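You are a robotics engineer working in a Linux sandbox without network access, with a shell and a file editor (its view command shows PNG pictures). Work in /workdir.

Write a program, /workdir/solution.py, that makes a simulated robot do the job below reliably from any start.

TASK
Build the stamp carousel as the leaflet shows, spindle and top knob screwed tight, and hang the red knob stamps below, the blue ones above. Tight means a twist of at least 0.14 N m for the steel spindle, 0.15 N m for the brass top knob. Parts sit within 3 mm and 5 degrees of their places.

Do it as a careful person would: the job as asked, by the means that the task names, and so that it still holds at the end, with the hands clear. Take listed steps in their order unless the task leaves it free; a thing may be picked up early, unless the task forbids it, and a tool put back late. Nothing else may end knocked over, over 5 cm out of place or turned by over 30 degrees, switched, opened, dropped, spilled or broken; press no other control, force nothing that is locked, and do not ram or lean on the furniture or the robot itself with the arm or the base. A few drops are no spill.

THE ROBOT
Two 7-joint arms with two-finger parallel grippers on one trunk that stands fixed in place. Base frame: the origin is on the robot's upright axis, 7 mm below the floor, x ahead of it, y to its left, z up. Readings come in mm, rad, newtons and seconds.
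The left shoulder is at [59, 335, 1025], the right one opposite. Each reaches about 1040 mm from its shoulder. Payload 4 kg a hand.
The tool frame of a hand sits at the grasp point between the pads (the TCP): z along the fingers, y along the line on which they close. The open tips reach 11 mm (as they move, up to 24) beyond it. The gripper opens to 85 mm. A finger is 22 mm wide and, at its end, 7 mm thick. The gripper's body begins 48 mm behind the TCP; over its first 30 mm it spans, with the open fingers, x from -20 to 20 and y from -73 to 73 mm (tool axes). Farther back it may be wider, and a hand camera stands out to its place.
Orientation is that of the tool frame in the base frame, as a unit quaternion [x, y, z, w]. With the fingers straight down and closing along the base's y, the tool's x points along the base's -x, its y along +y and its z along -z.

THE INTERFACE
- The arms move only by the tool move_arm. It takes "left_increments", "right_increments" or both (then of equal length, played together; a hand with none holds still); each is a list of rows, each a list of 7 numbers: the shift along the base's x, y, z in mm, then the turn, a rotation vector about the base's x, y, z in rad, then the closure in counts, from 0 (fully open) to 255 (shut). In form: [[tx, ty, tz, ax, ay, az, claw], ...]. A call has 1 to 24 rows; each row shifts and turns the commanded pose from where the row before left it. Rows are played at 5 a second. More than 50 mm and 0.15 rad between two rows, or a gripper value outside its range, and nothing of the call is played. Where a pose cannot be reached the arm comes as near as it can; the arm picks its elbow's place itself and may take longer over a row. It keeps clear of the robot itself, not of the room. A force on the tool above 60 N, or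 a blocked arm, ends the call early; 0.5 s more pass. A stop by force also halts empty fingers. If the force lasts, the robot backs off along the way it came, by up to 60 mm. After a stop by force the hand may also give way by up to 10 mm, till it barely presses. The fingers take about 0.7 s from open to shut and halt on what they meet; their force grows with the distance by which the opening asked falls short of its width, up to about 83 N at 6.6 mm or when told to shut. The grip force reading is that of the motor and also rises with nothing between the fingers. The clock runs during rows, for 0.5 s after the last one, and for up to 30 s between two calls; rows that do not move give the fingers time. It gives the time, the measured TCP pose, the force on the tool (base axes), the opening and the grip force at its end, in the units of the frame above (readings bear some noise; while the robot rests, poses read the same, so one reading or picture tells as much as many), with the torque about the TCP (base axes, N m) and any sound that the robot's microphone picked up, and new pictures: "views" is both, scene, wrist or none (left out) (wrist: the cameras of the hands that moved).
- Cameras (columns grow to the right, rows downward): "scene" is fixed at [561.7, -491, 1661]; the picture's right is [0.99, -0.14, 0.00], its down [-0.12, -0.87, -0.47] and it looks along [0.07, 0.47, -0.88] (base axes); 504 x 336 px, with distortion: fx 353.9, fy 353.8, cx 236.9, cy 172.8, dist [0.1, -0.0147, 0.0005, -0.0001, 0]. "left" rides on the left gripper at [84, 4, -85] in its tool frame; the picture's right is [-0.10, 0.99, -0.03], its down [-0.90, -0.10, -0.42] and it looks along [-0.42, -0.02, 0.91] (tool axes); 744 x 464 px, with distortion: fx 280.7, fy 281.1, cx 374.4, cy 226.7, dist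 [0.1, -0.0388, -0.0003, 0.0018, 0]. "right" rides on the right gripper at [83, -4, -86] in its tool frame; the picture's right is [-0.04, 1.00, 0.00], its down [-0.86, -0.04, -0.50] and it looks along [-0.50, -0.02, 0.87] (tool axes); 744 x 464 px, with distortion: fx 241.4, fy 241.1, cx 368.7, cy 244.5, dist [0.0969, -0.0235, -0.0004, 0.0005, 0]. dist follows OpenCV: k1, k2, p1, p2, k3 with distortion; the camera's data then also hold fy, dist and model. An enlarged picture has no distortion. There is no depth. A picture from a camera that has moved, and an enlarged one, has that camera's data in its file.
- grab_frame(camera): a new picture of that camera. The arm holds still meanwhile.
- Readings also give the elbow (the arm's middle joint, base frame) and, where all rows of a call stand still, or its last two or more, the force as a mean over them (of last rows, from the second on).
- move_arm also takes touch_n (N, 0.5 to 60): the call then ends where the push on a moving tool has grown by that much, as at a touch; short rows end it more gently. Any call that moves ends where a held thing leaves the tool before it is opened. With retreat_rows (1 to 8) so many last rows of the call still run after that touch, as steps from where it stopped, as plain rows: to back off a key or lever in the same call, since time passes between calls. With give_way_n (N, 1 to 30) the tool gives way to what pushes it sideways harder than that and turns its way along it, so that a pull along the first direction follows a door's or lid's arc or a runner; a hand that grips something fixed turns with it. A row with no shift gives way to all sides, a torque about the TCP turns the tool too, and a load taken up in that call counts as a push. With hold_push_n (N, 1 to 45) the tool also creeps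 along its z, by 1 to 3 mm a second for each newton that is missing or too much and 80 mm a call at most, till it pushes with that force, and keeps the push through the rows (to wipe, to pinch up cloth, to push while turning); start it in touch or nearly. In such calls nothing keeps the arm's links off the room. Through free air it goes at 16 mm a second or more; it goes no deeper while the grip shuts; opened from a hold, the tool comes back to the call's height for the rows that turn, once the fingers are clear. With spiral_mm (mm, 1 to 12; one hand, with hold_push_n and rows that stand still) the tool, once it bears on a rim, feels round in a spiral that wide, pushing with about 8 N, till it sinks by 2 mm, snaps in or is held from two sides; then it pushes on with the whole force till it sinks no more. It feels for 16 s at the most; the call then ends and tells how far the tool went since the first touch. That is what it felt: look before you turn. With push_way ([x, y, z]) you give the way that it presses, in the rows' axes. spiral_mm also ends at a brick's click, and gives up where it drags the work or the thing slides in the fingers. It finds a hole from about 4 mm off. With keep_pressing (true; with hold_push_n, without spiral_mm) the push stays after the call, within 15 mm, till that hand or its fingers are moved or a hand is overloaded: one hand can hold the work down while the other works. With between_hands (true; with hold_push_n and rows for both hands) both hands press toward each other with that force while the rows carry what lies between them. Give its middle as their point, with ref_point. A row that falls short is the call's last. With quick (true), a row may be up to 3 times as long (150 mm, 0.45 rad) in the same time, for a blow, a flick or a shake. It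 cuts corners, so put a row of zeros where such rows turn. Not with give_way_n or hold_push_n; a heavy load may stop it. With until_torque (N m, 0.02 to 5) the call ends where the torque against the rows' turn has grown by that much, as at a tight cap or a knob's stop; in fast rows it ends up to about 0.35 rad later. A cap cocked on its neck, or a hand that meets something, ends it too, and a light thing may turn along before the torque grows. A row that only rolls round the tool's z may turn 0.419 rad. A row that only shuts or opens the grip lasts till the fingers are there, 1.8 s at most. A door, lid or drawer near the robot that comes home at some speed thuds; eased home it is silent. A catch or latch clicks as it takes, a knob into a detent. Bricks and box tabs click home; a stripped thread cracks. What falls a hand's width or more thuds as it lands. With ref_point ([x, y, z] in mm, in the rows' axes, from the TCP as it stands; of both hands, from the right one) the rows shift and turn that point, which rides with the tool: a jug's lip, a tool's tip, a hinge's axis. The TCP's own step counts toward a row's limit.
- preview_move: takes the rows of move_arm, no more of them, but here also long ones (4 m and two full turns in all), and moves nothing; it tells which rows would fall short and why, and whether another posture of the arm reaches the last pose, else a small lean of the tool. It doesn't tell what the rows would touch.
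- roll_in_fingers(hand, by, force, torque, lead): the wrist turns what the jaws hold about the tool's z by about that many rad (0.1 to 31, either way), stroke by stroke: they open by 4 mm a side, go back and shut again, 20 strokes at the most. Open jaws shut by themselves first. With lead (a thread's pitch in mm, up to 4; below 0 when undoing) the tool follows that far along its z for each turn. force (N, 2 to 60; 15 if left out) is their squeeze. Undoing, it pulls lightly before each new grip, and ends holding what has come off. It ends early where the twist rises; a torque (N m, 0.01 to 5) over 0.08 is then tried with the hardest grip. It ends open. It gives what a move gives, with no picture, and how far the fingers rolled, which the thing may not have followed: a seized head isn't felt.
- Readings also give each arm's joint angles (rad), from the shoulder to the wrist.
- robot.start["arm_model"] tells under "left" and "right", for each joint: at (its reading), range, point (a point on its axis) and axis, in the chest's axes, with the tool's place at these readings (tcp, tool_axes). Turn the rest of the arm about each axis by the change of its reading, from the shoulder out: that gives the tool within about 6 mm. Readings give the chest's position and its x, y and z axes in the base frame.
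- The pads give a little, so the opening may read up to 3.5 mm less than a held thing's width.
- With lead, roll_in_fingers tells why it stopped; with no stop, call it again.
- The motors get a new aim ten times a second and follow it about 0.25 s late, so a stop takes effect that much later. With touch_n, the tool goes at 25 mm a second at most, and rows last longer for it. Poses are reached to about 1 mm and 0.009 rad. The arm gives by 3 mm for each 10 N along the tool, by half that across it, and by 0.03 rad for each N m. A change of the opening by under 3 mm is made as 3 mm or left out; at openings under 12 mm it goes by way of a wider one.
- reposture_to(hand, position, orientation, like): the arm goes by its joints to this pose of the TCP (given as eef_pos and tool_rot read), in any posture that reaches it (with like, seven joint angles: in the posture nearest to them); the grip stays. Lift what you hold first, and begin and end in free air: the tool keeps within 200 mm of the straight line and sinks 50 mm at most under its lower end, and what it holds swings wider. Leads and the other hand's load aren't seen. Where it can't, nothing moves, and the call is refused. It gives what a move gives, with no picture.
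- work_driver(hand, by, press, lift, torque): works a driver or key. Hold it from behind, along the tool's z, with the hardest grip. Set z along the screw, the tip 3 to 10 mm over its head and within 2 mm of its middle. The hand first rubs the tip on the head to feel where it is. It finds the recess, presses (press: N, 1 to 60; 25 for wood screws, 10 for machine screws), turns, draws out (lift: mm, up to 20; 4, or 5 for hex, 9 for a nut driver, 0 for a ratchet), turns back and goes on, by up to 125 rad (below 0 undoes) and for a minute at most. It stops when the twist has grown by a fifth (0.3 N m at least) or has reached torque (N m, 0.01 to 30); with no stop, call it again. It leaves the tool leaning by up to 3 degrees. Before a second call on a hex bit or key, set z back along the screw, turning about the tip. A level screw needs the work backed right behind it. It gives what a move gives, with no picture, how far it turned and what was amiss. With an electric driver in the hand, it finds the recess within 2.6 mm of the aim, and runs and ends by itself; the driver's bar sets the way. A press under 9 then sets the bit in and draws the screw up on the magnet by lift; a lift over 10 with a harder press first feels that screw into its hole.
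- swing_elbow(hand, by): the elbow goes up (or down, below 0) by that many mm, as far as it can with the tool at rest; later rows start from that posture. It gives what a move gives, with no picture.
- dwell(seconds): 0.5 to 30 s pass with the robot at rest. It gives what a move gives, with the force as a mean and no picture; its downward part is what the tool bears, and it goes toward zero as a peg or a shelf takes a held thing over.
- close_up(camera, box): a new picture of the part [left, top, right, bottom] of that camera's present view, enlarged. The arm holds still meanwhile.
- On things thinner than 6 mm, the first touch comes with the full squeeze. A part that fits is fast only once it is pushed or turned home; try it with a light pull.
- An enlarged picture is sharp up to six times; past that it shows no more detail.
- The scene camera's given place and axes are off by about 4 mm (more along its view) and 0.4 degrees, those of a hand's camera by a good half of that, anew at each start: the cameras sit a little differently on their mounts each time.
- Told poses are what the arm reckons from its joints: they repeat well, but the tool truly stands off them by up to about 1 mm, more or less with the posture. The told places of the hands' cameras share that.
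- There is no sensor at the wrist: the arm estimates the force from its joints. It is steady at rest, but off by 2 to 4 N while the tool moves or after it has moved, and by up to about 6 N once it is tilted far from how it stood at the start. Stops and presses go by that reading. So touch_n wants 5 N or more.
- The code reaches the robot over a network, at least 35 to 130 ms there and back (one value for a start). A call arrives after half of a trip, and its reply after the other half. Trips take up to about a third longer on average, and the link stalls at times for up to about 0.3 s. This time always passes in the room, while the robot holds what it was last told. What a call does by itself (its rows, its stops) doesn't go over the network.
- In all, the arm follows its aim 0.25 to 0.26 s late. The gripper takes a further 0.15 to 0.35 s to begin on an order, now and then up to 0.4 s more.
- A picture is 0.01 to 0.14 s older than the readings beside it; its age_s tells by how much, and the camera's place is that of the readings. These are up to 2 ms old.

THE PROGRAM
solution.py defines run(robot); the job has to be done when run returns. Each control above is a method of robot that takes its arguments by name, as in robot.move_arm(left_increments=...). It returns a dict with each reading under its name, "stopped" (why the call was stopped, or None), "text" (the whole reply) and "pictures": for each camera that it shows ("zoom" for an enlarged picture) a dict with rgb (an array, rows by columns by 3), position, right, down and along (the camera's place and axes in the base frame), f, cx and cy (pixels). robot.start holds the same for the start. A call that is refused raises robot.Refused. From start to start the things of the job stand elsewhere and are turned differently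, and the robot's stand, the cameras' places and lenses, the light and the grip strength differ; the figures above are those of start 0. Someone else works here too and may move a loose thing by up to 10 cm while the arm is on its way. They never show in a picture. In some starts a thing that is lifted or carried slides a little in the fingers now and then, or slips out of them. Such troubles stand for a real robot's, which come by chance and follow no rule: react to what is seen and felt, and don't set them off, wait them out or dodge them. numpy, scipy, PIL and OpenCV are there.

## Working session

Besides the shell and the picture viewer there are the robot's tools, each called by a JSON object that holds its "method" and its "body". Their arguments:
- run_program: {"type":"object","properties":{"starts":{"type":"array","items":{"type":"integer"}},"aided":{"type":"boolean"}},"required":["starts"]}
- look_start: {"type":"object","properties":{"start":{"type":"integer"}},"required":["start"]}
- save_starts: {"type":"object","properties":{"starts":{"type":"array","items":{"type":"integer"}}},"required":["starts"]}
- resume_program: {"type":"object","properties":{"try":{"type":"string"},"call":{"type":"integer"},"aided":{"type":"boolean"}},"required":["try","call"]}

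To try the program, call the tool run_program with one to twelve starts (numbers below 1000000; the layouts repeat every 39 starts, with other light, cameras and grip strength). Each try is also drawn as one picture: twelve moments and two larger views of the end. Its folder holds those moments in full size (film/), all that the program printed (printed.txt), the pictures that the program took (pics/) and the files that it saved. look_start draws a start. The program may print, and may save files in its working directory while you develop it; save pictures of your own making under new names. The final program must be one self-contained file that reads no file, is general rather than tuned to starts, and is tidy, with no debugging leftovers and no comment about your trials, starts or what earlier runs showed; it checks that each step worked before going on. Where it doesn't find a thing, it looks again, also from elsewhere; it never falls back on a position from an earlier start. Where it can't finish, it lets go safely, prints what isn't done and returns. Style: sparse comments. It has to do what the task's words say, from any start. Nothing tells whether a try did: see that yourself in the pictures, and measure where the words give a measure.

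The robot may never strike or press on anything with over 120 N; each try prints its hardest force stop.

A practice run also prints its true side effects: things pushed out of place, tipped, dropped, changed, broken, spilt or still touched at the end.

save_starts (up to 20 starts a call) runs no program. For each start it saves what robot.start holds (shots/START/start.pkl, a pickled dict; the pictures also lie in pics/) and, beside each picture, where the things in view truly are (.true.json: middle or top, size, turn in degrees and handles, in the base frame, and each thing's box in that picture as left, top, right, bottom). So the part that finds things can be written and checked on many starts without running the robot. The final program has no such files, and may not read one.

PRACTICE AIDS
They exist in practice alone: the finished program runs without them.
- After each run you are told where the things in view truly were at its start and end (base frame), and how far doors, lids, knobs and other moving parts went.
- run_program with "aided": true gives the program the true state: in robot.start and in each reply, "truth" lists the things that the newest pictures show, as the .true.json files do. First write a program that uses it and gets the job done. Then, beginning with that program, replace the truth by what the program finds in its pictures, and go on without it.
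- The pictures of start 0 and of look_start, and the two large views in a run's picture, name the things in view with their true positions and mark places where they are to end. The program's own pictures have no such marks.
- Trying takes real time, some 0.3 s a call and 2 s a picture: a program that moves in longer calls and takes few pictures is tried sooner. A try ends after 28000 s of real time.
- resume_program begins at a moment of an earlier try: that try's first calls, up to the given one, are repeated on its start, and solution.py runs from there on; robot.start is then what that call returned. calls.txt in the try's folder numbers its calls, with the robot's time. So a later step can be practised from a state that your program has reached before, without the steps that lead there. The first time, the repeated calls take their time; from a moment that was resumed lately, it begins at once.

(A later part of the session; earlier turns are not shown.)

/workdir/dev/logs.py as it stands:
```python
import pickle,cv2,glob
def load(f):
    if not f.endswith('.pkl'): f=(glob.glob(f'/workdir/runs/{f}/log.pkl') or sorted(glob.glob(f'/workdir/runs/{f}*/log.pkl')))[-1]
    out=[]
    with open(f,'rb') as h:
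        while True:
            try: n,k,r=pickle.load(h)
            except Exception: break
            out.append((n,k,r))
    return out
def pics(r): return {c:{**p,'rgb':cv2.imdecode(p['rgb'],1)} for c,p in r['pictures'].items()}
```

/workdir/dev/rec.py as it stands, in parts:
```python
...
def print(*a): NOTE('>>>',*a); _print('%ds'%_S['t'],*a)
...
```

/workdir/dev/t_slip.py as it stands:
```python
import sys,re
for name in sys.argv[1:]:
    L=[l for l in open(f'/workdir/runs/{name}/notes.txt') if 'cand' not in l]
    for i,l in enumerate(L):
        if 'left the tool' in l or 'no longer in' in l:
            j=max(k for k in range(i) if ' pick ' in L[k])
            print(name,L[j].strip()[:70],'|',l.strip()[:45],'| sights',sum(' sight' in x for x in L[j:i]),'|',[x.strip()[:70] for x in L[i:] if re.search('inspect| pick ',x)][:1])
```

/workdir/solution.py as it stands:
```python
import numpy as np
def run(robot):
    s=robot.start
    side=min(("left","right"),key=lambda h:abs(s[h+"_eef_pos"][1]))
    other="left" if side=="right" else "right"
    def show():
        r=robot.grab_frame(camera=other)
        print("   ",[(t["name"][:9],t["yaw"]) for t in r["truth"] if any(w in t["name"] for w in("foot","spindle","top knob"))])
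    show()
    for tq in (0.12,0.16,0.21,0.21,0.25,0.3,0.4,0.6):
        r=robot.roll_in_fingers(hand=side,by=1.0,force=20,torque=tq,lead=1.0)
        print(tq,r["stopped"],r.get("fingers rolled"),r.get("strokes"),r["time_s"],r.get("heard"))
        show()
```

{"method": "resume_program", "body": {"try": "014_start24", "call": 332, "aided": true}}

```text
start 24: the program ran to its end; ended at 1010 s after 17 calls; force stops 0; side effects: the hand isn't clear of cr knob; picture: runs/015_start24/film.png
truly, at the start (base frame, mm): iron carousel foot middle [550.0, 38.0, 759.0], turned -96.0 degrees; brass spacer tube middle [401.0, 153.0, 767.0], turned 109.0 degrees; large slotted wheel middle [546.0, 311.0, 754.0], turned 83.0 degrees; red knob stamp middle [406.0, -260.0, 772.0], turned 132.0 degrees; red knob stamp middle [400.0, 80.0, 772.0], turned -112.0 degrees; red knob stamp middle [558.0, -175.0, 772.0], turned -20.0 degrees; red knob stamp middle [422.0, -31.0, 772.0], turned -38.0 degrees; red knob stamp middle [455.0, -269.0, 772.0], turned -6.0 degrees; black spacer tube middle [515.0, 116.0, 771.0], turned 81.0 degrees; small slotted wheel middle [353.0, 271.0, 754.0], turned -153.0 degrees; blue knob stamp middle [352.0, -264.0, 772.0], turned 145.0 degrees; blue knob stamp middle [370.0, -207.0, 772.0], turned -103.0 degrees; blue knob stamp middle [578.0, -230.0, 772.0], turned 116.0 degrees; blue knob stamp middle [464.0, -371.0, 747.0], turned -6.0 degrees; steel spindle middle [570.0, 147.0, 831.0], turned 179.0 degrees; brass top knob middle [483.0, 203.0, 755.0], turned 172.0 degrees
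truly, at the end (base frame, mm): iron carousel foot middle [550.0, 38.0, 759.0], turned -107.0 degrees; brass spacer tube middle [550.0, 38.0, 805.0], turned 128.0 degrees; large slotted wheel middle [550.0, 38.0, 841.0], turned 65.0 degrees; red knob stamp middle [561.0, -18.0, 820.0], turned 129.0 degrees; red knob stamp middle [573.0, 90.0, 820.0], turned -121.0 degrees; red knob stamp middle [508.0, 77.0, 820.0], turned 27.0 degrees; red knob stamp middle [607.0, 32.0, 820.0], turned -29.0 degrees; red knob stamp middle [500.0, 9.0, 820.0], turned -66.0 degrees; black spacer tube middle [550.0, 38.0, 880.0], turned -6.0 degrees; small slotted wheel middle [550.0, 38.0, 920.0], turned 137.0 degrees; blue knob stamp middle [352.0, -264.0, 772.0], turned 145.0 degrees; blue knob stamp middle [370.0, -207.0, 772.0], turned -103.0 degrees; blue knob stamp middle [578.0, -230.0, 772.0], turned 116.0 degrees; blue knob stamp middle [464.0, -371.0, 747.0], turned -6.0 degrees; steel spindle middle [550.0, 38.0, 853.0], turned -102.0 degrees; brass top knob middle [550.0, 38.0, 944.0], turned -93.0 degrees
    [('iron caro', -97.0), ('steel spi', -93.0), ('brass top', -84.0)]
0.12 the twist at the wrist rose to the torque asked for 0.017 2 924.3 None
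    [('iron caro', -97.0), ('steel spi', -92.0), ('brass top', -83.0)]
0.16 the twist at the wrist rose to the torque asked for 0.035 2 936.5 None
    [('iron caro', -97.0), ('steel spi', -92.0), ('brass top', -83.0)]
0.21 the twist at the wrist rose to the torque asked for 0.017 2 948.5 None
    [('iron caro', -97.0), ('steel spi', -91.0), ('brass top', -82.0)]
0.21 the twist at the wrist rose to the torque asked for 0.035 2 960.6 None
    [('iron caro', -98.0), ('steel spi', -92.0), ('brass top', -83.0)]
0.25 the twist at the wrist rose to the torque asked for 0.035 2 972.7 None
    [('iron caro', -98.0), ('steel spi', -93.0), ('brass top', -84.0)]
0.3 the twist at the wrist rose to the torque asked for 0.017 2 985.0 None
    [('iron caro', -101.0), ('steel spi', -95.0), ('brass top', -85.0)]
0.4 the twist at the wrist rose to the torque asked for 0.035 2 997.7 None
    [('iron caro', -101.0), ('steel spi', -95.0), ('brass top', -85.0)]
0.6 the twist at the wrist rose to the torque asked for 0.122 2 1010.3 None
    [('iron caro', -107.0), ('steel spi', -102.0), ('brass top', -93.0)]
```

```bash
cd /workdir && cat > /tmp/rel.py <<'EOF'
import sys; sys.path.insert(0,'/workdir/dev')
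from logs import *
for name in sys.argv[1:]:
    name=name.split('/')[-1]; L=load(name); out=[]; last=None; seen=False
    for i,(n,k,r) in enumerate(L):
        if n=='roll_in_fingers':
            seen=True
            if not out or out[-1]!='R': out.append('R')
        if n in('close_up','grab_frame') and seen:
            y={t['name']:t['yaw'] for t in r.get('truth',[]) if 'yaw' in t}
            if 'iron carousel foot' in y and 'steel spindle' in y:
                v=(y['iron carousel foot'],(y['steel spindle']-y['iron carousel foot'])%360)
                if v!=last: out.append('%d:%d/%d'%(i,*v)); last=v
    print(name,' '.join(out))
EOF
python3 /tmp/rel.py runs/013_start{0,12,17} runs/014_*
```

```text
013_start0 R 91:92/310 R 409:84/310
013_start12 R 61:-9/278 R 372:-16/276
013_start17 R 64:-94/336 R 380:-94/335 452:-94/336
014_start14 R 64:-97/47 R 548:-109/47
014_start19 R 61:111/191 R 356:97/189
014_start24 R 64:-96/5 R 335:-97/4
014_start30 R 81:-80/135 R 351:-80/136
014_start32 R 70:-83/84 R 411:-88/82
014_start34 R 61:-98/11 R 351:-108/9
014_start35 R 61:-103/39 R 347:-103/28
014_start36 R 65:172/317 R 81:171/318
```

```bash
cd /workdir && grep "  roll" runs/014_start35/notes.txt; sed -i 's/for tq in (.*):/for tq in (0.1,0.15,0.2,0.2,0.2,0.25,0.3,0.4,0.6):/' solution.py
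```

```text
56 171s   roll 15.0 6 [555.4 -66.5 943.3] 15.9 None
57 241s   roll 15.0 6 [555.4 -66.2 942.2] 15.9 None
58 282s   roll 3.2 4 [556.3 -66.4 942.4] 15.9 the twist at the wrist rose to the torque asked for
342 758s   roll 15.0 6 [555.6 -65.9 987.4] 41.3 None
343 821s   roll 13.6 5 [554.5 -66.5 985.7] 41.3 None
344 858s   roll 3.0 4 [555.2 -66.3 986.0] 41.3 the twist at the wrist rose to the torque asked for
```

{"method": "resume_program", "body": {"try": "014_start35", "call": 58, "aided": true}}

```text
start 35: the program ran to its end; ended at 414 s after 19 calls; force stops 0; side effects: the hand isn't clear of cr spindle; picture: runs/016_start35/film.png
truly, at the start (base frame, mm): iron carousel foot middle [555.0, -67.0, 766.0], turned -103.0 degrees; brass spacer tube middle [438.0, 7.0, 774.0], turned 92.0 degrees; large slotted wheel middle [609.0, 234.0, 760.0], turned 130.0 degrees; red knob stamp middle [424.0, -142.0, 779.0], turned 150.0 degrees; red knob stamp middle [479.0, -261.0, 779.0], turned -71.0 degrees; red knob stamp middle [690.0, -312.0, 779.0], turned -73.0 degrees; red knob stamp middle [512.0, -313.0, 779.0], turned 75.0 degrees; red knob stamp middle [438.0, -396.0, 779.0], turned 99.0 degrees; black spacer tube middle [648.0, -61.0, 779.0], turned -150.0 degrees; small slotted wheel middle [412.0, 246.0, 760.0], turned -15.0 degrees; blue knob stamp middle [392.0, 70.0, 779.0], turned 93.0 degrees; blue knob stamp middle [499.0, -373.0, 779.0], turned -41.0 degrees; blue knob stamp middle [419.0, -190.0, 779.0], turned 123.0 degrees; blue knob stamp middle [411.0, -63.0, 779.0], turned 94.0 degrees; steel spindle middle [636.0, 83.0, 843.0], turned -46.0 degrees; brass top knob middle [693.0, 0.0, 761.0], turned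 -53.0 degrees
truly, at the end (base frame, mm): iron carousel foot middle [555.0, -67.0, 766.0], turned -103.0 degrees; brass spacer tube middle [438.0, 7.0, 774.0], turned 92.0 degrees; large slotted wheel middle [609.0, 234.0, 760.0], turned 130.0 degrees; red knob stamp middle [424.0, -142.0, 779.0], turned 150.0 degrees; red knob stamp middle [479.0, -261.0, 779.0], turned -71.0 degrees; red knob stamp middle [690.0, -312.0, 779.0], turned -73.0 degrees; red knob stamp middle [512.0, -313.0, 779.0], turned 75.0 degrees; red knob stamp middle [438.0, -396.0, 779.0], turned 99.0 degrees; black spacer tube middle [648.0, -61.0, 779.0], turned -150.0 degrees; small slotted wheel middle [413.0, 246.0, 760.0], turned -15.0 degrees; blue knob stamp middle [392.0, 70.0, 779.0], turned 93.0 degrees; blue knob stamp middle [499.0, -373.0, 779.0], turned -41.0 degrees; blue knob stamp middle [419.0, -190.0, 779.0], turned 123.0 degrees; blue knob stamp middle [411.0, -63.0, 779.0], turned 94.0 degrees; steel spindle middle [555.0, -67.0, 867.0], turned -64.0 degrees; brass top knob middle [693.0, 0.0, 761.0], turned -53.0 degrees
    [('iron caro', -103.0), ('steel spi', -64.0), ('brass top', -53.0)]
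0.1 the twist at the wrist rose to the torque asked for 0.035 2 294.7 None
    [('iron caro', -103.0), ('steel spi', -63.0), ('brass top', -53.0)]
0.15 the twist at the wrist rose to the torque asked for 0.035 2 312.2 None
    [('iron caro', -103.0), ('steel spi', -64.0), ('brass top', -53.0)]
0.2 None 0.995 1 326.8 None
    [('iron caro', -103.0), ('steel spi', -64.0), ('brass top', -53.0)]
0.2 None 0.995 1 341.9 None
    [('iron caro', -103.0), ('steel spi', -64.0), ('brass top', -53.0)]
0.2 None 0.995 1 356.8 None
    [('iron caro', -103.0), ('steel spi', -64.0), ('brass top', -53.0)]
0.25 None 0.995 1 371.6 None
    [('iron caro', -103.0), ('steel spi', -64.0), ('brass top', -53.0)]
0.3 None 0.995 1 386.6 None
    [('iron caro', -103.0), ('steel spi', -64.0), ('brass top', -53.0)]
0.4 None 0.995 1 399.7 None
    [('iron caro', -103.0), ('steel spi', -64.0), ('brass top', -53.0)]
0.6 None 0.995 1 414.3 None
    [('iron caro', -103.0), ('steel spi', -64.0), ('brass top', -53.0)]
```

{"method": "resume_program", "body": {"try": "014_start35", "call": 344, "aided": true}}

```text
start 35: the program ran to its end; ended at 971 s after 19 calls; force stops 0; side effects: the hand isn't clear of cr small wheel; picture: runs/017_start35/film.png
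truly, at the start (base frame, mm): iron carousel foot middle [555.0, -67.0, 766.0], turned -103.0 degrees; brass spacer tube middle [438.0, 7.0, 774.0], turned 92.0 degrees; large slotted wheel middle [609.0, 234.0, 760.0], turned 130.0 degrees; red knob stamp middle [424.0, -142.0, 779.0], turned 150.0 degrees; red knob stamp middle [479.0, -261.0, 779.0], turned -71.0 degrees; red knob stamp middle [690.0, -312.0, 779.0], turned -73.0 degrees; red knob stamp middle [512.0, -313.0, 779.0], turned 75.0 degrees; red knob stamp middle [438.0, -396.0, 779.0], turned 99.0 degrees; black spacer tube middle [648.0, -61.0, 779.0], turned -150.0 degrees; small slotted wheel middle [412.0, 246.0, 760.0], turned -15.0 degrees; blue knob stamp middle [392.0, 70.0, 779.0], turned 93.0 degrees; blue knob stamp middle [499.0, -373.0, 779.0], turned -41.0 degrees; blue knob stamp middle [419.0, -190.0, 779.0], turned 123.0 degrees; blue knob stamp middle [411.0, -63.0, 779.0], turned 94.0 degrees; steel spindle middle [636.0, 83.0, 843.0], turned -46.0 degrees; brass top knob middle [693.0, 0.0, 761.0], turned -53.0 degrees
truly, at the end (base frame, mm): iron carousel foot middle [555.0, -67.0, 766.0], turned -103.0 degrees; brass spacer tube middle [555.0, -66.0, 816.0], turned -54.0 degrees; large slotted wheel middle [555.0, -67.0, 854.0], turned 127.0 degrees; red knob stamp middle [497.0, -86.0, 831.0], turned 138.0 degrees; red knob stamp middle [556.0, -128.0, 831.0], turned -160.0 degrees; red knob stamp middle [614.0, -84.0, 831.0], turned -76.0 degrees; red knob stamp middle [519.0, -16.0, 831.0], turned 37.0 degrees; red knob stamp middle [591.0, -16.0, 831.0], turned 109.0 degrees; black spacer tube middle [555.0, -67.0, 897.0], turned -161.0 degrees; small slotted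 wheel middle [555.0, -67.0, 940.0], turned 55.0 degrees; blue knob stamp middle [392.0, 70.0, 779.0], turned 94.0 degrees; blue knob stamp middle [499.0, -373.0, 779.0], turned -41.0 degrees; blue knob stamp middle [419.0, -190.0, 779.0], turned 123.0 degrees; blue knob stamp middle [411.0, -63.0, 779.0], turned 94.0 degrees; steel spindle middle [555.0, -67.0, 867.0], turned -76.0 degrees; brass top knob middle [555.0, -67.0, 966.0], turned -63.0 degrees
    [('iron caro', -103.0), ('steel spi', -75.0), ('brass top', -63.0)]
0.1 the twist at the wrist rose to the torque asked for 0.0 2 870.1 None
    [('iron caro', -103.0), ('steel spi', -75.0), ('brass top', -62.0)]
0.15 the twist at the wrist rose to the torque asked for 0.035 2 882.3 None
    [('iron caro', -103.0), ('steel spi', -75.0), ('brass top', -61.0)]
0.2 the twist at the wrist rose to the torque asked for 0.035 2 894.6 None
    [('iron caro', -103.0), ('steel spi', -75.0), ('brass top', -62.0)]
0.2 the twist at the wrist rose to the torque asked for 0.035 2 907.3 None
    [('iron caro', -103.0), ('steel spi', -75.0), ('brass top', -62.0)]
0.2 the twist at the wrist rose to the torque asked for 0.017 2 919.6 None
    [('iron caro', -103.0), ('steel spi', -76.0), ('brass top', -62.0)]
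0.25 the twist at the wrist rose to the torque asked for 0.035 2 932.0 None
    [('iron caro', -103.0), ('steel spi', -76.0), ('brass top', -63.0)]
0.3 the twist at the wrist rose to the torque asked for 0.035 2 944.4 None
    [('iron caro', -103.0), ('steel spi', -76.0), ('brass top', -63.0)]
0.4 the twist at the wrist rose to the torque asked for 0.14 2 957.3 None
    [('iron caro', -103.0), ('steel spi', -76.0), ('brass top', -62.0)]
0.6 the twist at the wrist rose to the torque asked for 0.14 2 971.4 None
    [('iron caro', -103.0), ('steel spi', -76.0), ('brass top', -63.0)]
```

```bash
cd /workdir && cat > dev/t_joints.py <<'EOF'
import sys; sys.path.insert(0,'/workdir/dev')
from logs import *; import numpy as np
np.set_printoptions(precision=2,suppress=True,linewidth=170)
for name in sys.argv[1:]:
    name=name.split('/')[-1]; L=load(name); Q=np.array([r[s+'_joint angles'] for n,k,r in L if n=='move_arm' for s in('left','right') if s+'_increments' in k])
    E=np.array([r[s+'_elbow'] for n,k,r in L if n=='move_arm' for s in('left','right')])
    print(name,'repost',[i for i,x in enumerate(L) if x[0]=='reposture_to'],'wound %.2f'%((Q[:,1]<0)|(abs(Q[:,0])>1.7)|(abs(Q[:,2])>1.8)).mean(),abs(Q).max(0),'q4min %.2f'%Q[:,3].min(),'elbow z',E[:,2].min(),'short',sum(any('fall short' in kk for kk in r) for n,k,r in L))
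EOF
python3 dev/t_joints.py runs/013_start{0,12,17} runs/014_*; python3 dev/t_slip.py 014_start14 014_start32 014_start36
```

```text
013_start0 repost [] wound 0.01 [1.55 1.19 1.22 2.03 0.96 1.87 2.57] q4min 0.23 elbow z 1180.9 short 0
013_start12 repost [161] wound 0.00 [1.58 1.13 1.96 2.26 1.08 1.7  2.59] q4min 0.71 elbow z 1206.8 short 0
013_start17 repost [] wound 0.02 [1.78 1.08 1.58 2.24 1.06 2.03 2.45] q4min 0.39 elbow z 1222.2 short 0
014_start14 repost [] wound 0.01 [1.33 1.37 1.22 2.38 1.02 1.95 2.68] q4min 0.91 elbow z 1114.0 short 0
014_start19 repost [] wound 0.00 [1.35 1.02 0.98 2.35 0.91 1.79 2.56] q4min 1.07 elbow z 1239.9 short 0
014_start24 repost [] wound 0.01 [0.97 1.23 1.28 2.31 0.83 1.59 2.59] q4min 0.77 elbow z 1168.0 short 0
014_start30 repost [] wound 0.00 [0.86 1.14 0.86 2.15 0.89 1.62 2.51] q4min 0.57 elbow z 1201.3 short 0
014_start32 repost [] wound 0.00 [1.21 1.   1.1  2.34 0.79 1.77 2.71] q4min 0.91 elbow z 1251.0 short 0
014_start34 repost [] wound 0.01 [1.12 0.89 1.14 2.36 0.76 1.82 2.53] q4min 0.95 elbow z 1290.9 short 0
014_start35 repost [] wound 0.00 [1.26 1.31 1.14 2.06 0.81 2.04 2.62] q4min 0.22 elbow z 1130.2 short 0
014_start36 repost [] wound 0.05 [1.81 0.88 3.05 2.4  1.92 1.74 3.07] q4min 1.04 elbow z 1292.0 short 28
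014_start14 69 315s pick brass tube right 0.46 [434.6 -208.1 800.5] [0.4 0.3 0.0]  | 74 322s      ! move_arm stopped in row 6 (rig | sights 0 | ['107 387s pick brass tube left 0.46 [468.7 -176.8 800.2] [-1.1 -1.9 -0.']
014_start14 227 556s pick red stamp right 0 [378.3 -355.7 807.1] [0.9 0.4 0.0] 0.8 | 232 563s      ! move_arm stopped in row 5 (ri | sights 0 | ['269 652s inspect red stamp 0.736 [448.6 -338.4 772.9] 101.2']
014_start14 469 941s pick small wheel left -0.2 [305.4 260.5 774.1] [0.5 -1.2 -0.6 | 472 947s      ! move_arm stopped in row 4 (le | sights 0 | ['503 1010s pick small wheel left -0.2 [304.5 260.0 774.1] [0.5 -1.1 -0.']
014_start14 555 1279s pick blue stamp right 0 [531.1 -243.9 806.9] [0.3 -0.0 0.2]  | 560 1288s      ! move_arm stopped in row 11 ( | sights 0 | ['597 1375s inspect blue stamp 0.667 [341.6 -242.5 769.1] 93.4']
014_start32 147 427s pick red stamp right 0 [417.1 -240.5 804.6] [0.2 -0.3 0.2] 0. | 152 435s      ! move_arm stopped in row 7 (ri | sights 0 | ['184 503s pick red stamp right 0 [561.6 -119.7 804.6] [0.1 -0.4 0.2] 0.']
014_start36 318 1044s pick knob right 0 [304.1 94.3 774.6] [0.5 0.9 0.1] 0.753 | 323 1052s      ! move_arm stopped in row 5 (r | sights 0 | ['362 1130s inspect knob 0.71 [361.0 90.7 770.0] 179.4']
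```

```bash
cd /workdir && ls && wc -l dev/src/* && cat dev/mk.sh && cat dev/ed.py && cat dev/src/10_head.py dev/src/15_shapes.py
```

```text
__pycache__
dev
my
pics
runs
shots
solution.py
start0
  112 dev/src/10_head.py
  233 dev/src/15_shapes.py
   95 dev/src/20_view.py
  159 dev/src/30_fit.py
  164 dev/src/40_bench.py
  207 dev/src/50_arm.py
   98 dev/src/60_plan.py
  685 dev/src/70_job.py
 1753 total
#!/bin/bash
cd /workdir
if [ "$1" = final ]; then cat dev/src/*.py | grep -v '# DEV$' > solution.py; else cat dev/src/*.py dev/rec.py > solution.py; fi
python3 -m py_compile solution.py && wc -l solution.py
class Src:
    def __init__(s,n):
        import glob; s.f=glob.glob(f'/workdir/dev/src/{n}*')[0]; s.t=open(s.f).read()
    def sub(s,a,b):
        assert a in s.t,a
        s.t=s.t.replace(a,b); s.save()
    def between(s,a,b,new):
        i=s.t.index(a); j=s.t.index(b,i+1) if b else len(s.t); s.t=s.t[:i]+new+s.t[j:]; s.save()
    def save(s): open(s.f,'w').write(s.t)
"""Builds the stamp carousel in the leaflet's order and hangs the stamps on it.

Units: mm, rad, N. The parts are found by fitting their outlines to the hand cameras' pictures.
"""
import copy
import functools
import itertools

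import cv2
import numpy as np
from scipy.ndimage import gaussian_filter1d
from scipy.optimize import linear_sum_assignment
from scipy.spatial.transform import Rotation

X, Y, UP = np.eye(3)
DOWN = np.diag([-1.0, 1.0, -1.0])
MIRROR = np.array([1, -1, 1])
DEG = np.pi / 180


class GiveUp(Exception):
    """The job cannot be finished."""


class Trouble(Exception):
    """A step did not work and may be tried again."""


class Slipped(Trouble):
    """The held part has left the fingers."""


class OutOfReach(Trouble):
    """The arm cannot go that way."""


# ---------------------------------------------------------------- geometry

def norm(v):
    return np.linalg.norm(v, axis=-1)


def unit(v):
    return v / np.maximum(norm(v), 1e-9)[..., None]


def dot(a, b):
    return (a * b).sum(-1)


def wrap(angle, period=2 * np.pi):
    return (angle + period / 2) % period - period / 2


def heading(angle):
    return np.stack([np.cos(angle), np.sin(angle), np.zeros_like(angle, float)], -1)


def bearing(v):
    return np.arctan2(v[..., 1], v[..., 0])


def turn(vector):
    return Rotation.from_rotvec(vector).as_matrix()


def turn_vector(matrix):
    return Rotation.from_matrix(matrix).as_rotvec()


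def swing(a, b):
    """The shortest turn that takes the direction a to b."""
    across = np.cross(a, b)
    return unit(across + 1e-9 * X) * np.arctan2(norm(across), a @ b)


class Pose:
    def __init__(self, p, R=np.eye(3)):
        self.p, self.R = np.array(p, float), np.array(R, float)

    def __matmul__(self, other):
        return Pose(self.p + self.R @ other.p, self.R @ other.R)

    @property
    def axis(self):
        return self.R[:, 2]

    @property
    def tilt(self):
        return np.arccos(np.clip(self.R[2, 2], -1, 1))

    def inverse(self):
        return Pose(-self.p @ self.R, self.R.T)

    def to_world(self, points):
        return points @ self.R.T + self.p

    def to_local(self, points):
        return (points - self.p) @ self.R

    def shifted(self, by):
        return Pose(self.p + by, self.R)

    def turned(self, vector, about=None):
        about = self.p if about is None else about
        R = turn(vector)
        return Pose(about + R @ (self.p - about), R @ self.R)


def box(xs, ys, zs):
    return np.array(list(itertools.product(xs, ys, zs)), float)

# ---------------------------------------------------------------- shapes

def stations(length, spacing):
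    count = max(int(length / spacing), 1)
    return (np.arange(count) + 0.5) / count


class Shape:
    """A turned part at nominal size: its profile of (radius, height) from the bottom up.

    creases: the corners of the profile that show even away from the silhouette.
    grip: height of the band by which it is held, how far the finger tips reach below that, squeeze.
    """

    def __init__(self, name, profile, creases, grip=None, hue=None, slots=0, place=0.0):
        self.name, self.grip, self.hue, self.slots, self.place = name, grip, hue, slots, place
        self.profile = profile = np.array(profile, float)
        self.radius, self.height = profile.max(0)
        self.span = np.hypot(self.radius, self.height / 2)
        steps = np.diff(profile, axis=0)
        normals = unit(steps)[:, ::-1] * [1, -1]
        self.flanks = np.array([[*(start + t * step), *normal]
                                for start, step, normal in zip(profile, steps, normals)
                                if normal[0] > 0.3 and start[0] < 30
                                for t in stations(norm(step), 2.5)])
        self.cores = np.array([[min(a[0], b[0]) - 0.4, a[1] + 0.05, b[1] - 0.05]
                               for a, b in zip(profile, profile[1:])
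                               if b[1] > a[1] and not (slots and a[0] > 30)])
        self.cloud = np.vstack([r * heading(2 * np.pi * stations(r + 4, 1)) + z * UP
                                for start, step in zip(profile, steps)
                                for r, z in np.linspace(start + step, start, int(norm(step) / 7) + 1, endpoint=False)])
        edges = []
        for i, (r, z) in enumerate(profile[1:-1], 1):
            for out in heading(2 * np.pi * stations(np.clip(2 * np.pi * r, 30, 300), 2.5)):
                if not self.in_slot(r * out):
                    faces = [a * out + b * UP for a, b in normals[i - 1:i + 1]]
                    edges.append([r * out + z * UP, np.cross(UP, out), *faces, UP * (i in creases)])
        self.rings, self.edges = np.array(edges), np.array(edges + list(self.slot_edges()))

    def slot_side(self):
        end = self.place - 5.6
        return np.array([(end, 0), (end, 6), (self.radius - 5.6, 6), (self.radius - 0.6, 9.1)])

    def slot_edges(self):
        side = self.slot_side()
        for k, flip in itertools.product(range(self.slots), (1, -1)):
            angle = 2 * np.pi * k / self.slots
            axes = np.array([heading(angle), flip * heading(angle + np.pi / 2)])
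            for a, step in zip(side, np.diff(side, axis=0)):
                wall = unit(step)[::-1] * [1, -1] @ axes
                for t in stations(norm(step), 1.8):
                    yield [(a + t * step) @ axes + PLATE * UP, unit(step) @ axes, wall, UP, UP]
                    yield [(a + t * step) @ axes, unit(step) @ axes, wall, -UP, 0 * UP]

    def in_slot(self, points):
        if not self.slots:
            return False
        angle, r = wrap(bearing(points), 2 * np.pi / self.slots), norm(points[..., :2])
        return abs(r * np.sin(angle)) < np.interp(r * np.cos(angle), *self.slot_side()[1:].T, left=0)

    def outline(self, eye, rough):
        """Points and tangents of the lines that show from the eye; if rough, without slots and creases."""
        points, tangents, below, above, crease = np.moveaxis(self.rings if rough else self.edges, 1, 0)
        first, second = dot(below, eye - points) > 0, dot(above, eye - points) > 0
        shown = (first != second) | (first & (crease[:, 2] > rough))
        points, tangents = [points[shown]], [tangents[shown]]
        r, z, out, up = self.flanks.T
        cosine = (r - up / out * (eye[2] - z)) / max(norm(eye[:2]), 1e-6)
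        grazed = abs(cosine) < 1
        r, z, out, up = self.flanks[grazed].T[:, :, None]
        for side in (1, -1):
            way = heading(bearing(eye) + side * np.arccos(cosine[grazed]))
            points.append(r * way + z * UP)
            tangents.append(out * UP - up * way)
        return np.vstack(points), np.vstack(tangents)

    def hides(self, points, eye):
        ray = eye - points
        rise = np.where(abs(ray[:, 2:]) < 1e-6, 1e-6, ray[:, 2:])
        r, low, high = self.cores.T
        enter, leave = np.sort([(low - points[:, 2:]) / rise, (high - points[:, 2:]) / rise], 0).clip(0, 1)
        nearest = -dot(points[:, :2], ray[:, :2]) / (dot(ray[:, :2], ray[:, :2]) + 1e-9)
        t = np.clip(nearest[:, None], enter, leave)
        passing = np.hypot(points[:, :1] + t * ray[:, :1], points[:, 1:2] + t * ray[:, 1:2])
        hidden = ((leave > enter) & (passing < r)).any(1)
        if self.slots:
            t = (PLATE - 0.1 - points[:, 2:]) / rise
            crossing = points + t * ray
            hidden |= (t[:, 0] > 0) & (norm(crossing[:, :2]) < self.radius - 0.3) & ~self.in_slot(crossing)
        return hidden


def tube(name, length, hue):
    return Shape(name, [(5.3, 0), (7.4, 0), (7.95, 0.5), (7.95, length - 0.5), (7.4, length), (5.3, length - 0.4),
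                        (5.3, length - 4)], {}, (length - 7, 7, 3.5), hue)


def wheel(name, radius, slots, place):
    return Shape(name, [(5.3, 0), (radius, 0), (radius, PLATE), (12.9, PLATE), (12.9, 24), (5.3, 24), (5.3, 20)],
                 {2, 3, 4}, (18, 7, 5.0), PALE, slots, place)


def stamp(name, radius, hue):
    return Shape(name, [(0, 0), (radius - 2, 0), (radius - 1.6, 4.5), (radius, 5.1), (radius, 22.4),
                        (radius - 1.3, 23.3), (8.8, 23.3), (4.9, 29.7), (4.9, HEAD), (11.4, HEAD + 0.6),
                        (11.7, 57.3), (9.3, 61), (4, 63), (0, 63)], {6}, (53, 3, 3.5), hue)


RED, GREEN, BLUE, GOLD, BLACK, PALE = range(8, 14)
PLATE, HEAD = 5.0, 46.0
FOOT = Shape("foot", [(0, 0), (65.4, 0), (66, 2.5), (66, 10), (64, 12.4), (16, 24), (3, 24), (3, 35), (2, 36),
                      (0, 36)], {})
SPINDLE = Shape("spindle", [(0, 0), (12.9, 0), (12.9, 18), (5, 18), (5, 179.3), (2.9, 181), (2.9, 190), (2, 191),
                            (0, 191)], {2}, (162, 14, 3.5))
BRASS_TUBE, BLACK_TUBE = tube("brass tube", 52, GOLD), tube("black tube", 62, BLACK)
LARGE_WHEEL, SMALL_WHEEL = wheel("large wheel", 78, 5, 62), wheel("small wheel", 56, 4, 41)
RED_STAMP, BLUE_STAMP = stamp("red stamp", 19, RED), stamp("blue stamp", 14, BLUE)
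KNOB = Shape("knob", [(0, 0), (8.3, 0), (8.8, 11.5), (13.9, 14.3), (13.9, 24.3), (12.4, 26), (0, 26)], {},
             (19, 8, 3.5), GOLD)


class Part:
    def __init__(self, shape, pose, scale):
        self.shape, self.pose, self.scale = shape, pose, scale
        self.quality, self.evidence, self.inspected = 0.0, 0, False

    def at(self, height):
        return self.pose.p + self.scale * height * self.pose.axis

    @property
    def middle(self):
        return self.at(self.shape.height / 2)

    @property
    def top(self):
        return self.at(self.shape.height)

    @property
    def width(self):
        """Across the band by which it is held."""
        height = self.shape.grip[0]
        return 2 * self.scale * max(r + 0.4 for r, low, high in self.shape.cores if low < height < high)

    def doubt(self):
        self.quality, self.inspected = 0.0, False

    def placed(self, pose):
        return Part(self.shape, pose, self.scale)

    def skin(self):
        return self.pose.to_world(self.scale * self.shape.cloud)

    def hides(self, points, eye):
        return self.shape.hides(self.pose.to_local(points) / self.scale, self.pose.to_local(eye) / self.scale)

    def outline(self, eye, rough=False):
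        """Points of the outline seen from the eye, and the directions across it."""
        local = self.pose.to_local(eye) / self.scale
        points, tangents = self.shape.outline(local, rough)
        across = np.cross(unit(points - local), tangents)
        keep = (norm(across) > 0.15) & ~self.shape.hides(points, local)
        return self.pose.to_world(self.scale * points[keep]), unit(across[keep]) @ self.pose.R.T

    def seen(self, view, others):
        points, across = self.outline(view.pose.p)
        keep = view.shows(points)
        way = unit(self.middle - view.pose.p)
        for other in others:
            aside = (isinstance(other, Part)
                     and norm(np.cross(other.middle - self.middle, way)) > self.shape.span + other.shape.span)
            if other is not self and other is not view.hand and not aside:
                keep &= ~other.hides(points, view.pose.p)
        return points[keep], across[keep]


def finger_tip(gap):
    return np.sqrt(57.15 ** 2 - (gap / 2 - 4.9) ** 2) - 32.6


class Hand:
    """A gripper as boxes that fill its half with y over 0, from the pad back."""

    def __init__(self, pose, gap, camera):
        h, tip = gap / 2, finger_tip(gap)
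        x, y, z = camera.p - 11 * camera.axis
        boxes = [(-11, 11, h, h + 7.5, tip - 37.5, tip), (-8, 8, h, h + 14.5, tip - 39, tip - 6.5),
                 (-14, 14, h + 1, h + 22, tip - 60, tip - 37)]
        links = [(19.5, (h + 8, tip - 44.5), (13, -77)), (14, (h + 26, tip - 51), (56 + h / 6, -64 - h / 2))]
        for half, a, b in links:
            for ends in itertools.pairwise(np.linspace(a, b, 4)):
                boxes.append((-half, half, *np.ravel([np.min(ends, 0) - 6, np.max(ends, 0) + 6], "F")))
        boxes += [(-20, 20, 0, 30, -97, -50), (-20, 20, 0, 62, -97, -62), (-38, 38, 0, 38, -160, -97),
                  (-47, 47, 0, 47, -340, -160), (-53, -30, 0, 16, -120, -83), (37, 75, 0, 12, -125, -112),
                  (x - 15, x + 15, 0, abs(y) + 13, z - 15, z + 15), (35, 75, 0, 46, -165, -135)]
        self.pose, self.boxes = pose, np.array(boxes, float).reshape(-1, 3, 2)
        corners = np.vstack([box(*sides) for sides in self.boxes])
        self.corners = np.stack([corners, corners * MIRROR], 1).reshape(-1, 16, 3)

    def hides(self, points, eye, count=None):
        low, high = np.moveaxis(self.boxes[:count] + [-0.8, 0.8], -1, 0)
        points, eye, hidden = self.pose.to_local(points), self.pose.to_local(eye), False
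        for side in (1, MIRROR):
            ray = ((points - eye) * side + 1e-9)[..., None, :]
            a, b = (low - eye * side) / ray, (high - eye * side) / ray
            enter, leave = np.minimum(a, b).max(-1), np.maximum(a, b).min(-1)
            hidden = hidden | ((enter < leave) & (enter < 1) & (enter > 0)).any(-1)
        return hidden

    def distance(self, points, fingers):
        """From the nearest of some points in the tool frame; the fingers may come closer than the rest."""
        points = points[(abs(points[:, :2] - [20, 0]) < 115).all(1) & (points[:, 2] < 65)]
        points[:, 1] = abs(points[:, 1])
        outside = np.maximum(self.boxes[..., 0] - points[:, None], points[:, None] - self.boxes[..., 1])
        nearest = norm(np.maximum(outside, 0)).min(0, initial=40.0)
        return min(fingers * nearest[:2].min(), nearest[2:].min())


class Pads:
    """The straight edges of a hand's open pads, by which its camera is placed."""

    def __init__(self, view):
        self.pose, self.gap = view.tool, view.gap

    def seen(self, view, others):
        h, tip = self.gap / 2, finger_tip(self.gap)
        lines = [((-11, h, tip - 7), (-11, h, tip - 33)), ((-5, h, tip), (4, h, tip)),
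                 ((11, h + 7.5, tip - 7), (11, h + 7.5, tip - 30))]
        points = np.vstack([np.linspace(a, b, 16) * [1, side, 1] for a, b in lines for side in (1, -1)])
        tangents = np.repeat([UP, X, UP], 32, 0) @ self.pose.R.T
        points = self.pose.to_world(points)
        return points, unit(np.cross(points - view.pose.p, tangents))
```

```bash
cd /workdir && cat dev/src/50_arm.py dev/src/60_plan.py
```

```text
# ---------------------------------------------------------------- arms

YAWS = np.arange(24) * np.pi / 12
NARROW, WIDE = 14.0, 85.3


def tool_pose(p, yaw, lean=np.zeros(3)):
    return Pose(p, turn(lean) @ turn(yaw * UP) @ DOWN)


def yaw_and_lean(pose):
    lean = swing(-UP, pose.axis)
    return bearing(-(turn(-lean) @ pose.R)[:, 0]), lean


def line(a, b, step=40.0, spin=0, bow=np.zeros(3)):
    """Poses from a to b; spin adds whole turns about the upright, bow bends the way."""
    (yaw_a, lean_a), (yaw_b, lean_b) = yaw_and_lean(a), yaw_and_lean(b)
    yaw, lean = wrap(yaw_b - yaw_a) + 2 * np.pi * spin, lean_b - lean_a
    count = int(max(norm(b.p - a.p + np.pi * bow) / step, (abs(yaw) + norm(lean)) / 0.14)) + 1
    return [tool_pose(a.p + t * (b.p - a.p) + np.sin(np.pi * t) * bow, yaw_a + t * yaw, lean_a + t * lean)
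            for t in np.arange(1, count + 1) / count]


class Link:
    """The robot with its newest readings."""

    def __init__(self, robot):
        self.robot, self.now = robot, dict(robot.start)

    def call(self, name, **arguments):
        try:
            reply = getattr(self.robot, name)(**arguments)
        except self.robot.Refused as refusal:
            raise OutOfReach(f"{name} was refused: {refusal}") from None
        self.now.update(reply)
        return reply


class Arm:
    def __init__(self, link, side):
        self.link, self.side = link, side
        self.sign = 1 if side == "left" else -1
        model = link.now["arm_model"][side]
        joints = np.array(model["point"])
        self.shoulder = joints[1] + link.now["chest position"]
        self.upper, self.fore = norm(joints[3] - joints[1]), norm(joints[5] - joints[3])
        self.palm = norm(joints[5] - model["tcp"])
        self.easy = self.reading("joint angles")
        self.resume()
        self.mount = np.zeros(6)
        self.held = self.hold = self.perch = None
        self.bracket = self.pose.inverse() @ camera_pose(link.now["pictures"][side])
        self.lens = View(link.now["pictures"][side], self)

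    def reading(self, name):
        return np.array(self.link.now[f"{self.side}_{name}"], float)

    @property
    def pose(self):
        return Pose(self.reading("eef_pos"), Rotation.from_quat(self.reading("tool_rot")).as_matrix())

    @property
    def width(self):
        return float(self.reading("grip_width"))

    @staticmethod
    def counts(width):
        return int(np.clip(round((85.3 - width) * 2.97), 0, 255))

    def hand(self, gap=None):
        return Hand(self.pose, gap or self.width, self.bracket)

    def posture(self, pose):
        """Stretch, wrist bend and wrist roll at a pose, with the elbow up and a little out."""
        out = pose.p - self.palm * pose.axis - self.shoulder
        stretch = norm(out)
        out = out / stretch
        along = min((self.upper ** 2 - self.fore ** 2 + stretch ** 2) / (2 * stretch), self.upper)
        side = unit(np.array([-out[1], out[0], 0.0]))
        raised = 0.94 * unit(UP - out * out[2]) + 0.34 * self.sign * side
        fore = unit((stretch - along) * out - np.sqrt(self.upper ** 2 - along ** 2) * raised)
        x, y, z = fore @ pose.R
        bend = np.arccos(np.clip(z, -1, 1)) * np.sign((fore - z * pose.axis) @ (out + 0.5 * UP))
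        return stretch, bend, np.arctan2(-y, x)

    def strain(self, pose):
        """Zero in an easy posture, one at a joint's end."""
        stretch, bend, roll = self.posture(pose)
        return max(0.0, (stretch - 660) / 62, (320 - stretch) / 60, (0.7 - bend) / 0.45,
                   (bend - 1.6) / 0.36, (abs(roll) - 2.0) / 0.7)

    def eased(self, pose, most):
        """The pose, leant outward if the arm would else be stretched farther than this."""
        out = unit((pose.p - self.shoulder) * [1, 1, 0])
        return pose.turned(max(0.0, self.posture(pose)[0] - most) / 270 * np.cross(out, UP))

    def sweep(self, a, b, step=40.0, bow=np.zeros(3)):
        """The line from a to b that keeps the wrist's roll within its range."""
        def last_roll(spin):
            rolls = np.unwrap([self.posture(pose)[2] for pose in [a] + line(a, b, 40, spin)[::3] + [b]])
            rolls += 2 * np.pi * round((self.sign * self.reading("joint angles")[6] - rolls[0]) / (2 * np.pi))
            return abs(rolls[-1])
        return line(a, b, step, min((0, -1, 1), key=last_roll), bow)

    def rows(self, path):
        return [[*map(float, b.p - a.p), *map(float, turn_vector(b.R @ a.R.T)), self.claw]
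                for a, b in zip([self.aim] + path, path)]

    def can_follow(self, path):
        every = -(-len(path) // 23)
        rows = self.rows(path[every - 1:-1:every] + path[-1:])
        reply = self.link.call("preview_move", **{f"{self.side}_increments": rows})
        return f"{self.side} hand would fall short" not in reply

    def follow(self, path, **options):
        """Plays a path. True if a stop that was asked for ended it."""
        for i in range(0, len(path), 24):
            piece = path[i:i + 24]
            reply = self.link.call("move_arm", **{f"{self.side}_increments": self.rows(piece)}, **options)
            why = reply["stopped"]
            if why:
                self.aim = self.pose if "measured" in why else Pose(self.pose.p, piece[-1].R)
                if "left the tool" in why:
                    raise Slipped("the part left the fingers")
                if "asked" in why:
                    return True
                self.aim = self.pose
                raise Trouble(why)
            self.aim = piece[-1]
        if "hold_push_n" in options:
            self.aim = self.aim.shifted(self.aim.axis * ((self.pose.p - self.aim.p) @ self.aim.axis))
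        if norm(self.pose.p - self.aim.p) > 12:
            self.aim = self.pose
            raise OutOfReach("the arm fell short")
        return False

    def go(self, pose, step=40.0, **options):
        return self.follow(line(self.aim, pose, step) + [pose], **options)

    def shift(self, by, step=40.0, **options):
        return self.go(self.aim.shifted(by), step, **options)

    def sweep_to(self, pose):
        self.follow(self.sweep(self.aim, pose, 45) + [pose] * 2)

    def resume(self):
        """Takes up where a call that moves by itself has left the hand."""
        self.aim, self.claw = self.pose, self.counts(self.width)

    def unwind(self):
        """Goes back to an easy posture if the shoulder has wound itself up; the hand must be in free air."""
        joints, pose = self.reading("joint angles"), self.aim
        if joints[1] < 0 or abs(joints[0]) > 1.7 or abs(joints[2]) > 1.8:
            self.link.call("reposture_to", hand=self.side, position=pose.p.tolist(),
                           orientation=Rotation.from_matrix(pose.R).as_quat().tolist(),
                           like=[*map(float, self.easy[:6]), float(joints[6])])

    def grip(self, width):
        self.claw = self.counts(width)
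        self.follow([self.aim] * 2)

    def roll(self, twist):
        """Screws in what is between the fingers by some turns. True once it takes the twist."""
        reply = self.link.call("roll_in_fingers", hand=self.side, by=15, force=20, torque=twist, lead=1.0)
        self.resume()
        NOTE("  roll", reply.get("fingers rolled"), reply.get("strokes"), self.pose.p, self.width, reply["stopped"])  # DEV
        return "torque asked" in (reply["stopped"] or "")

    def twist_pressing(self, twist):
        """One stroke that presses down, lest the foot turn along. True if it meets the twist."""
        yaw = yaw_and_lean(self.aim)[0] + self.sign * self.reading("joint angles")[6]
        self.sweep_to(tool_pose(self.aim.p, yaw))
        self.grip(0)
        start = self.aim
        tight = self.follow([start] * 4 + [start.turned(-angle * UP) for angle in np.linspace(0.04, 0.8, 20)],
                            hold_push_n=8, until_torque=twist)
        self.resume()
        return tight

    def look(self, points=None):
        """A picture from this hand's camera, enlarged round the points if some are given."""
        if points is not None:
            pixels = self.lens.moved_to(self.pose).project(points)
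            size = np.array(self.lens.size, float)
            low, high = np.maximum(pixels.min(0), 0), np.minimum(pixels.max(0), size)
            part = max(((high - low) / size).max(), 1 / 6)
            if part < 0.85:
                corner = np.clip((low + high - part * size) / 2, 0, (1 - part) * size)
                frame = [int(v) for v in (*corner, *(corner + part * size))]
                return View(self.link.call("close_up", camera=self.side, box=frame)["pictures"]["zoom"], self)
        return View(self.link.call("grab_frame", camera=self.side)["pictures"][self.side], self)

    def viewpoint(self, position, points):
        """An easy pose at a position from which the camera shows the points."""
        hand, way = self.hand(NARROW), points.mean(0) - position

        def cost(pose):
            view = self.lens.moved_to(pose, hand)
            aside = 1 - unit(points.mean(0) - view.pose.p) @ view.pose.axis
            return (4 * self.strain(pose) ** 2 + 3 * (1 - view.shows(points, 15).mean()) + aside
                    + 0.15 * abs(self.posture(pose)[2]) + 0.3 * (np.pi - pose.tilt))
        leans = [share * swing(-UP, unit(way)) - ahead * Y for share in (0, 0.3, 0.6) for ahead in (0, 0.2, 0.4)]
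        return min((tool_pose(position, yaw, lean) for yaw in YAWS[::2] for lean in leans), key=cost)


# ---------------------------------------------------------------- planning

NEVER = 1000.0
STEEPEST = 1.15


class Planner:
    """Rates poses of an arm's hand among the things on the table, leaving out the part that it handles."""

    def __init__(self, job, arm, part=None, gap=None):
        self.bench, self.arm, self.part, self.whim = job.bench, arm, part, job.whim
        self.hand, self.other_hand = arm.hand(gap), job.other(arm).aim.p
        self.cloud = job.bench.cloud(part)

    def clearance(self, pose, hold=None, fingers=1.0):
        room = min(self.hand.distance(pose.to_local(self.cloud), fingers),
                   self.bench.headroom(pose.to_world(self.hand.corners[2:].reshape(-1, 3))).min())
        if hold:
            points, shape = (pose @ hold).to_local(self.cloud) / self.part.scale, self.part.shape
            outside = [norm(points[:, :2]) - shape.radius, abs(points[:, 2] - shape.height / 2) - shape.height / 2]
            room = min(room, np.hypot(*np.maximum(outside, 0)).min())
        return room

    def choose(self, options):
        """The cost of the best of some short lists of poses, and that list."""
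        def effort(poses):
            strain = max(self.arm.strain(pose) for pose in poses)
            roll = self.arm.posture(poses[0])[2]
            crossing = max(0.0, -self.arm.sign * poses[0].p[1]) / 150
            whim = self.whim(self.arm) + self.whim(self.arm, round(roll))
            barred = strain > 1.18 or poses[0].tilt < np.pi - STEEPEST
            return 3 * strain ** 2 + 0.05 * roll ** 2 + crossing ** 2 + whim + NEVER * barred
        best = NEVER, None
        for cost, poses in sorted(((effort(poses), poses) for poses in options), key=lambda pair: pair[0]):
            if cost >= best[0]:
                break
            room = min(self.clearance(pose, fingers=3.0) for pose in poses)
            cost += 6 * max(0.0, 1 - room / 16) ** 2 + NEVER * (room < 1.5)
            if cost < best[0]:
                best = cost, poses
        return best

    def grasp(self, slant):
        """The best grasp of the part where it lies."""
        options, grip = [], grip_on(self.part, slant)
        for yaw in level_yaws(self.part.pose, grip.inverse()):
            pose = self.part.pose @ Pose(0 * UP, turn(yaw * UP)) @ grip
            pads = pose.to_world(self.hand.corners[0]) + 2 * pose.axis
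            pose = pose.shifted(UP * max(0.0, (self.bench.ground(pads) + 1 - pads[:, 2]).max()))
            options.append([pose.shifted(-45 * pose.axis), pose.shifted(35 * UP), pose])
        return self.choose(options)

    def placing(self, hold, way, yaws=None):
        """The best way for the hand to take the part through some poses, turned as it likes about its axis."""
        yaws = level_yaws(way[0], hold) if yaws is None else yaws
        return self.choose([[pose @ Pose(0 * UP, turn(yaw * UP)) @ hold.inverse() for pose in way] for yaw in yaws])

    def route(self, goal, stretch):
        """The lowest path to the goal that clears everything and, on the way, stretches the arm only so far."""
        arm, start = self.arm, self.arm.aim
        ends = [(pose.p, arm.posture(pose)[0]) for pose in (start, goal)]
        aside = np.cross(goal.p - start.p, UP)

        def eased(pose):
            return arm.eased(pose, max(stretch, *(there - 0.2 * norm(pose.p - p) for p, there in ends)))

        def passable(pose, bowed):
            if bowed and (arm.strain(pose) > 1 or norm(pose.p - self.other_hand) < 280 or self.bench.off_mat(pose.p) > 30):
                return False
            return self.clearance(pose, arm.hold) > np.clip(norm(pose.p - goal.p) / 2, 3, 18)
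        for height in min(start.p[2], goal.p[2]) + np.arange(0, 500, 20):
            a, b = (pose.shifted(max(0.0, height - pose.p[2]) * UP) for pose in (start, goal))
            for share in (0, 0.2, -0.2, 0.45, -0.45):
                across = arm.sweep(a, b, 20, share * aside)
                if all(passable(eased(pose), share) for pose in across[::-4] + across):
                    path = [eased(pose) for pose in line(start, a) + arm.sweep(a, b, 40, share * aside) + line(b, goal, 30)]
                    return [pose for pair in itertools.pairwise([start] + path) for pose in line(*pair, 48)]
        raise OutOfReach("no free way was found")


def level_yaws(pose, hold):
    """The turns of a hand round a part's axis at which its two fingers are equally high."""
    if np.sin(pose.tilt) < 0.56:
        return YAWS
    return bearing(pose.R[2]) - bearing(hold.R[1]) + np.array([1, -1]) * np.pi / 2


def grip_on(part, slant):
    """The tool's pose in the frame of the part; a slant above 0 leans the part's top toward the camera."""
    height, reach, _ = part.shape.grip
    band = Pose(part.scale * height * UP, DOWN @ turn(slant * Y))
    return band.shifted((reach - finger_tip(part.width)) * band.axis)


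def opening(part):
    return part.width + 14
```

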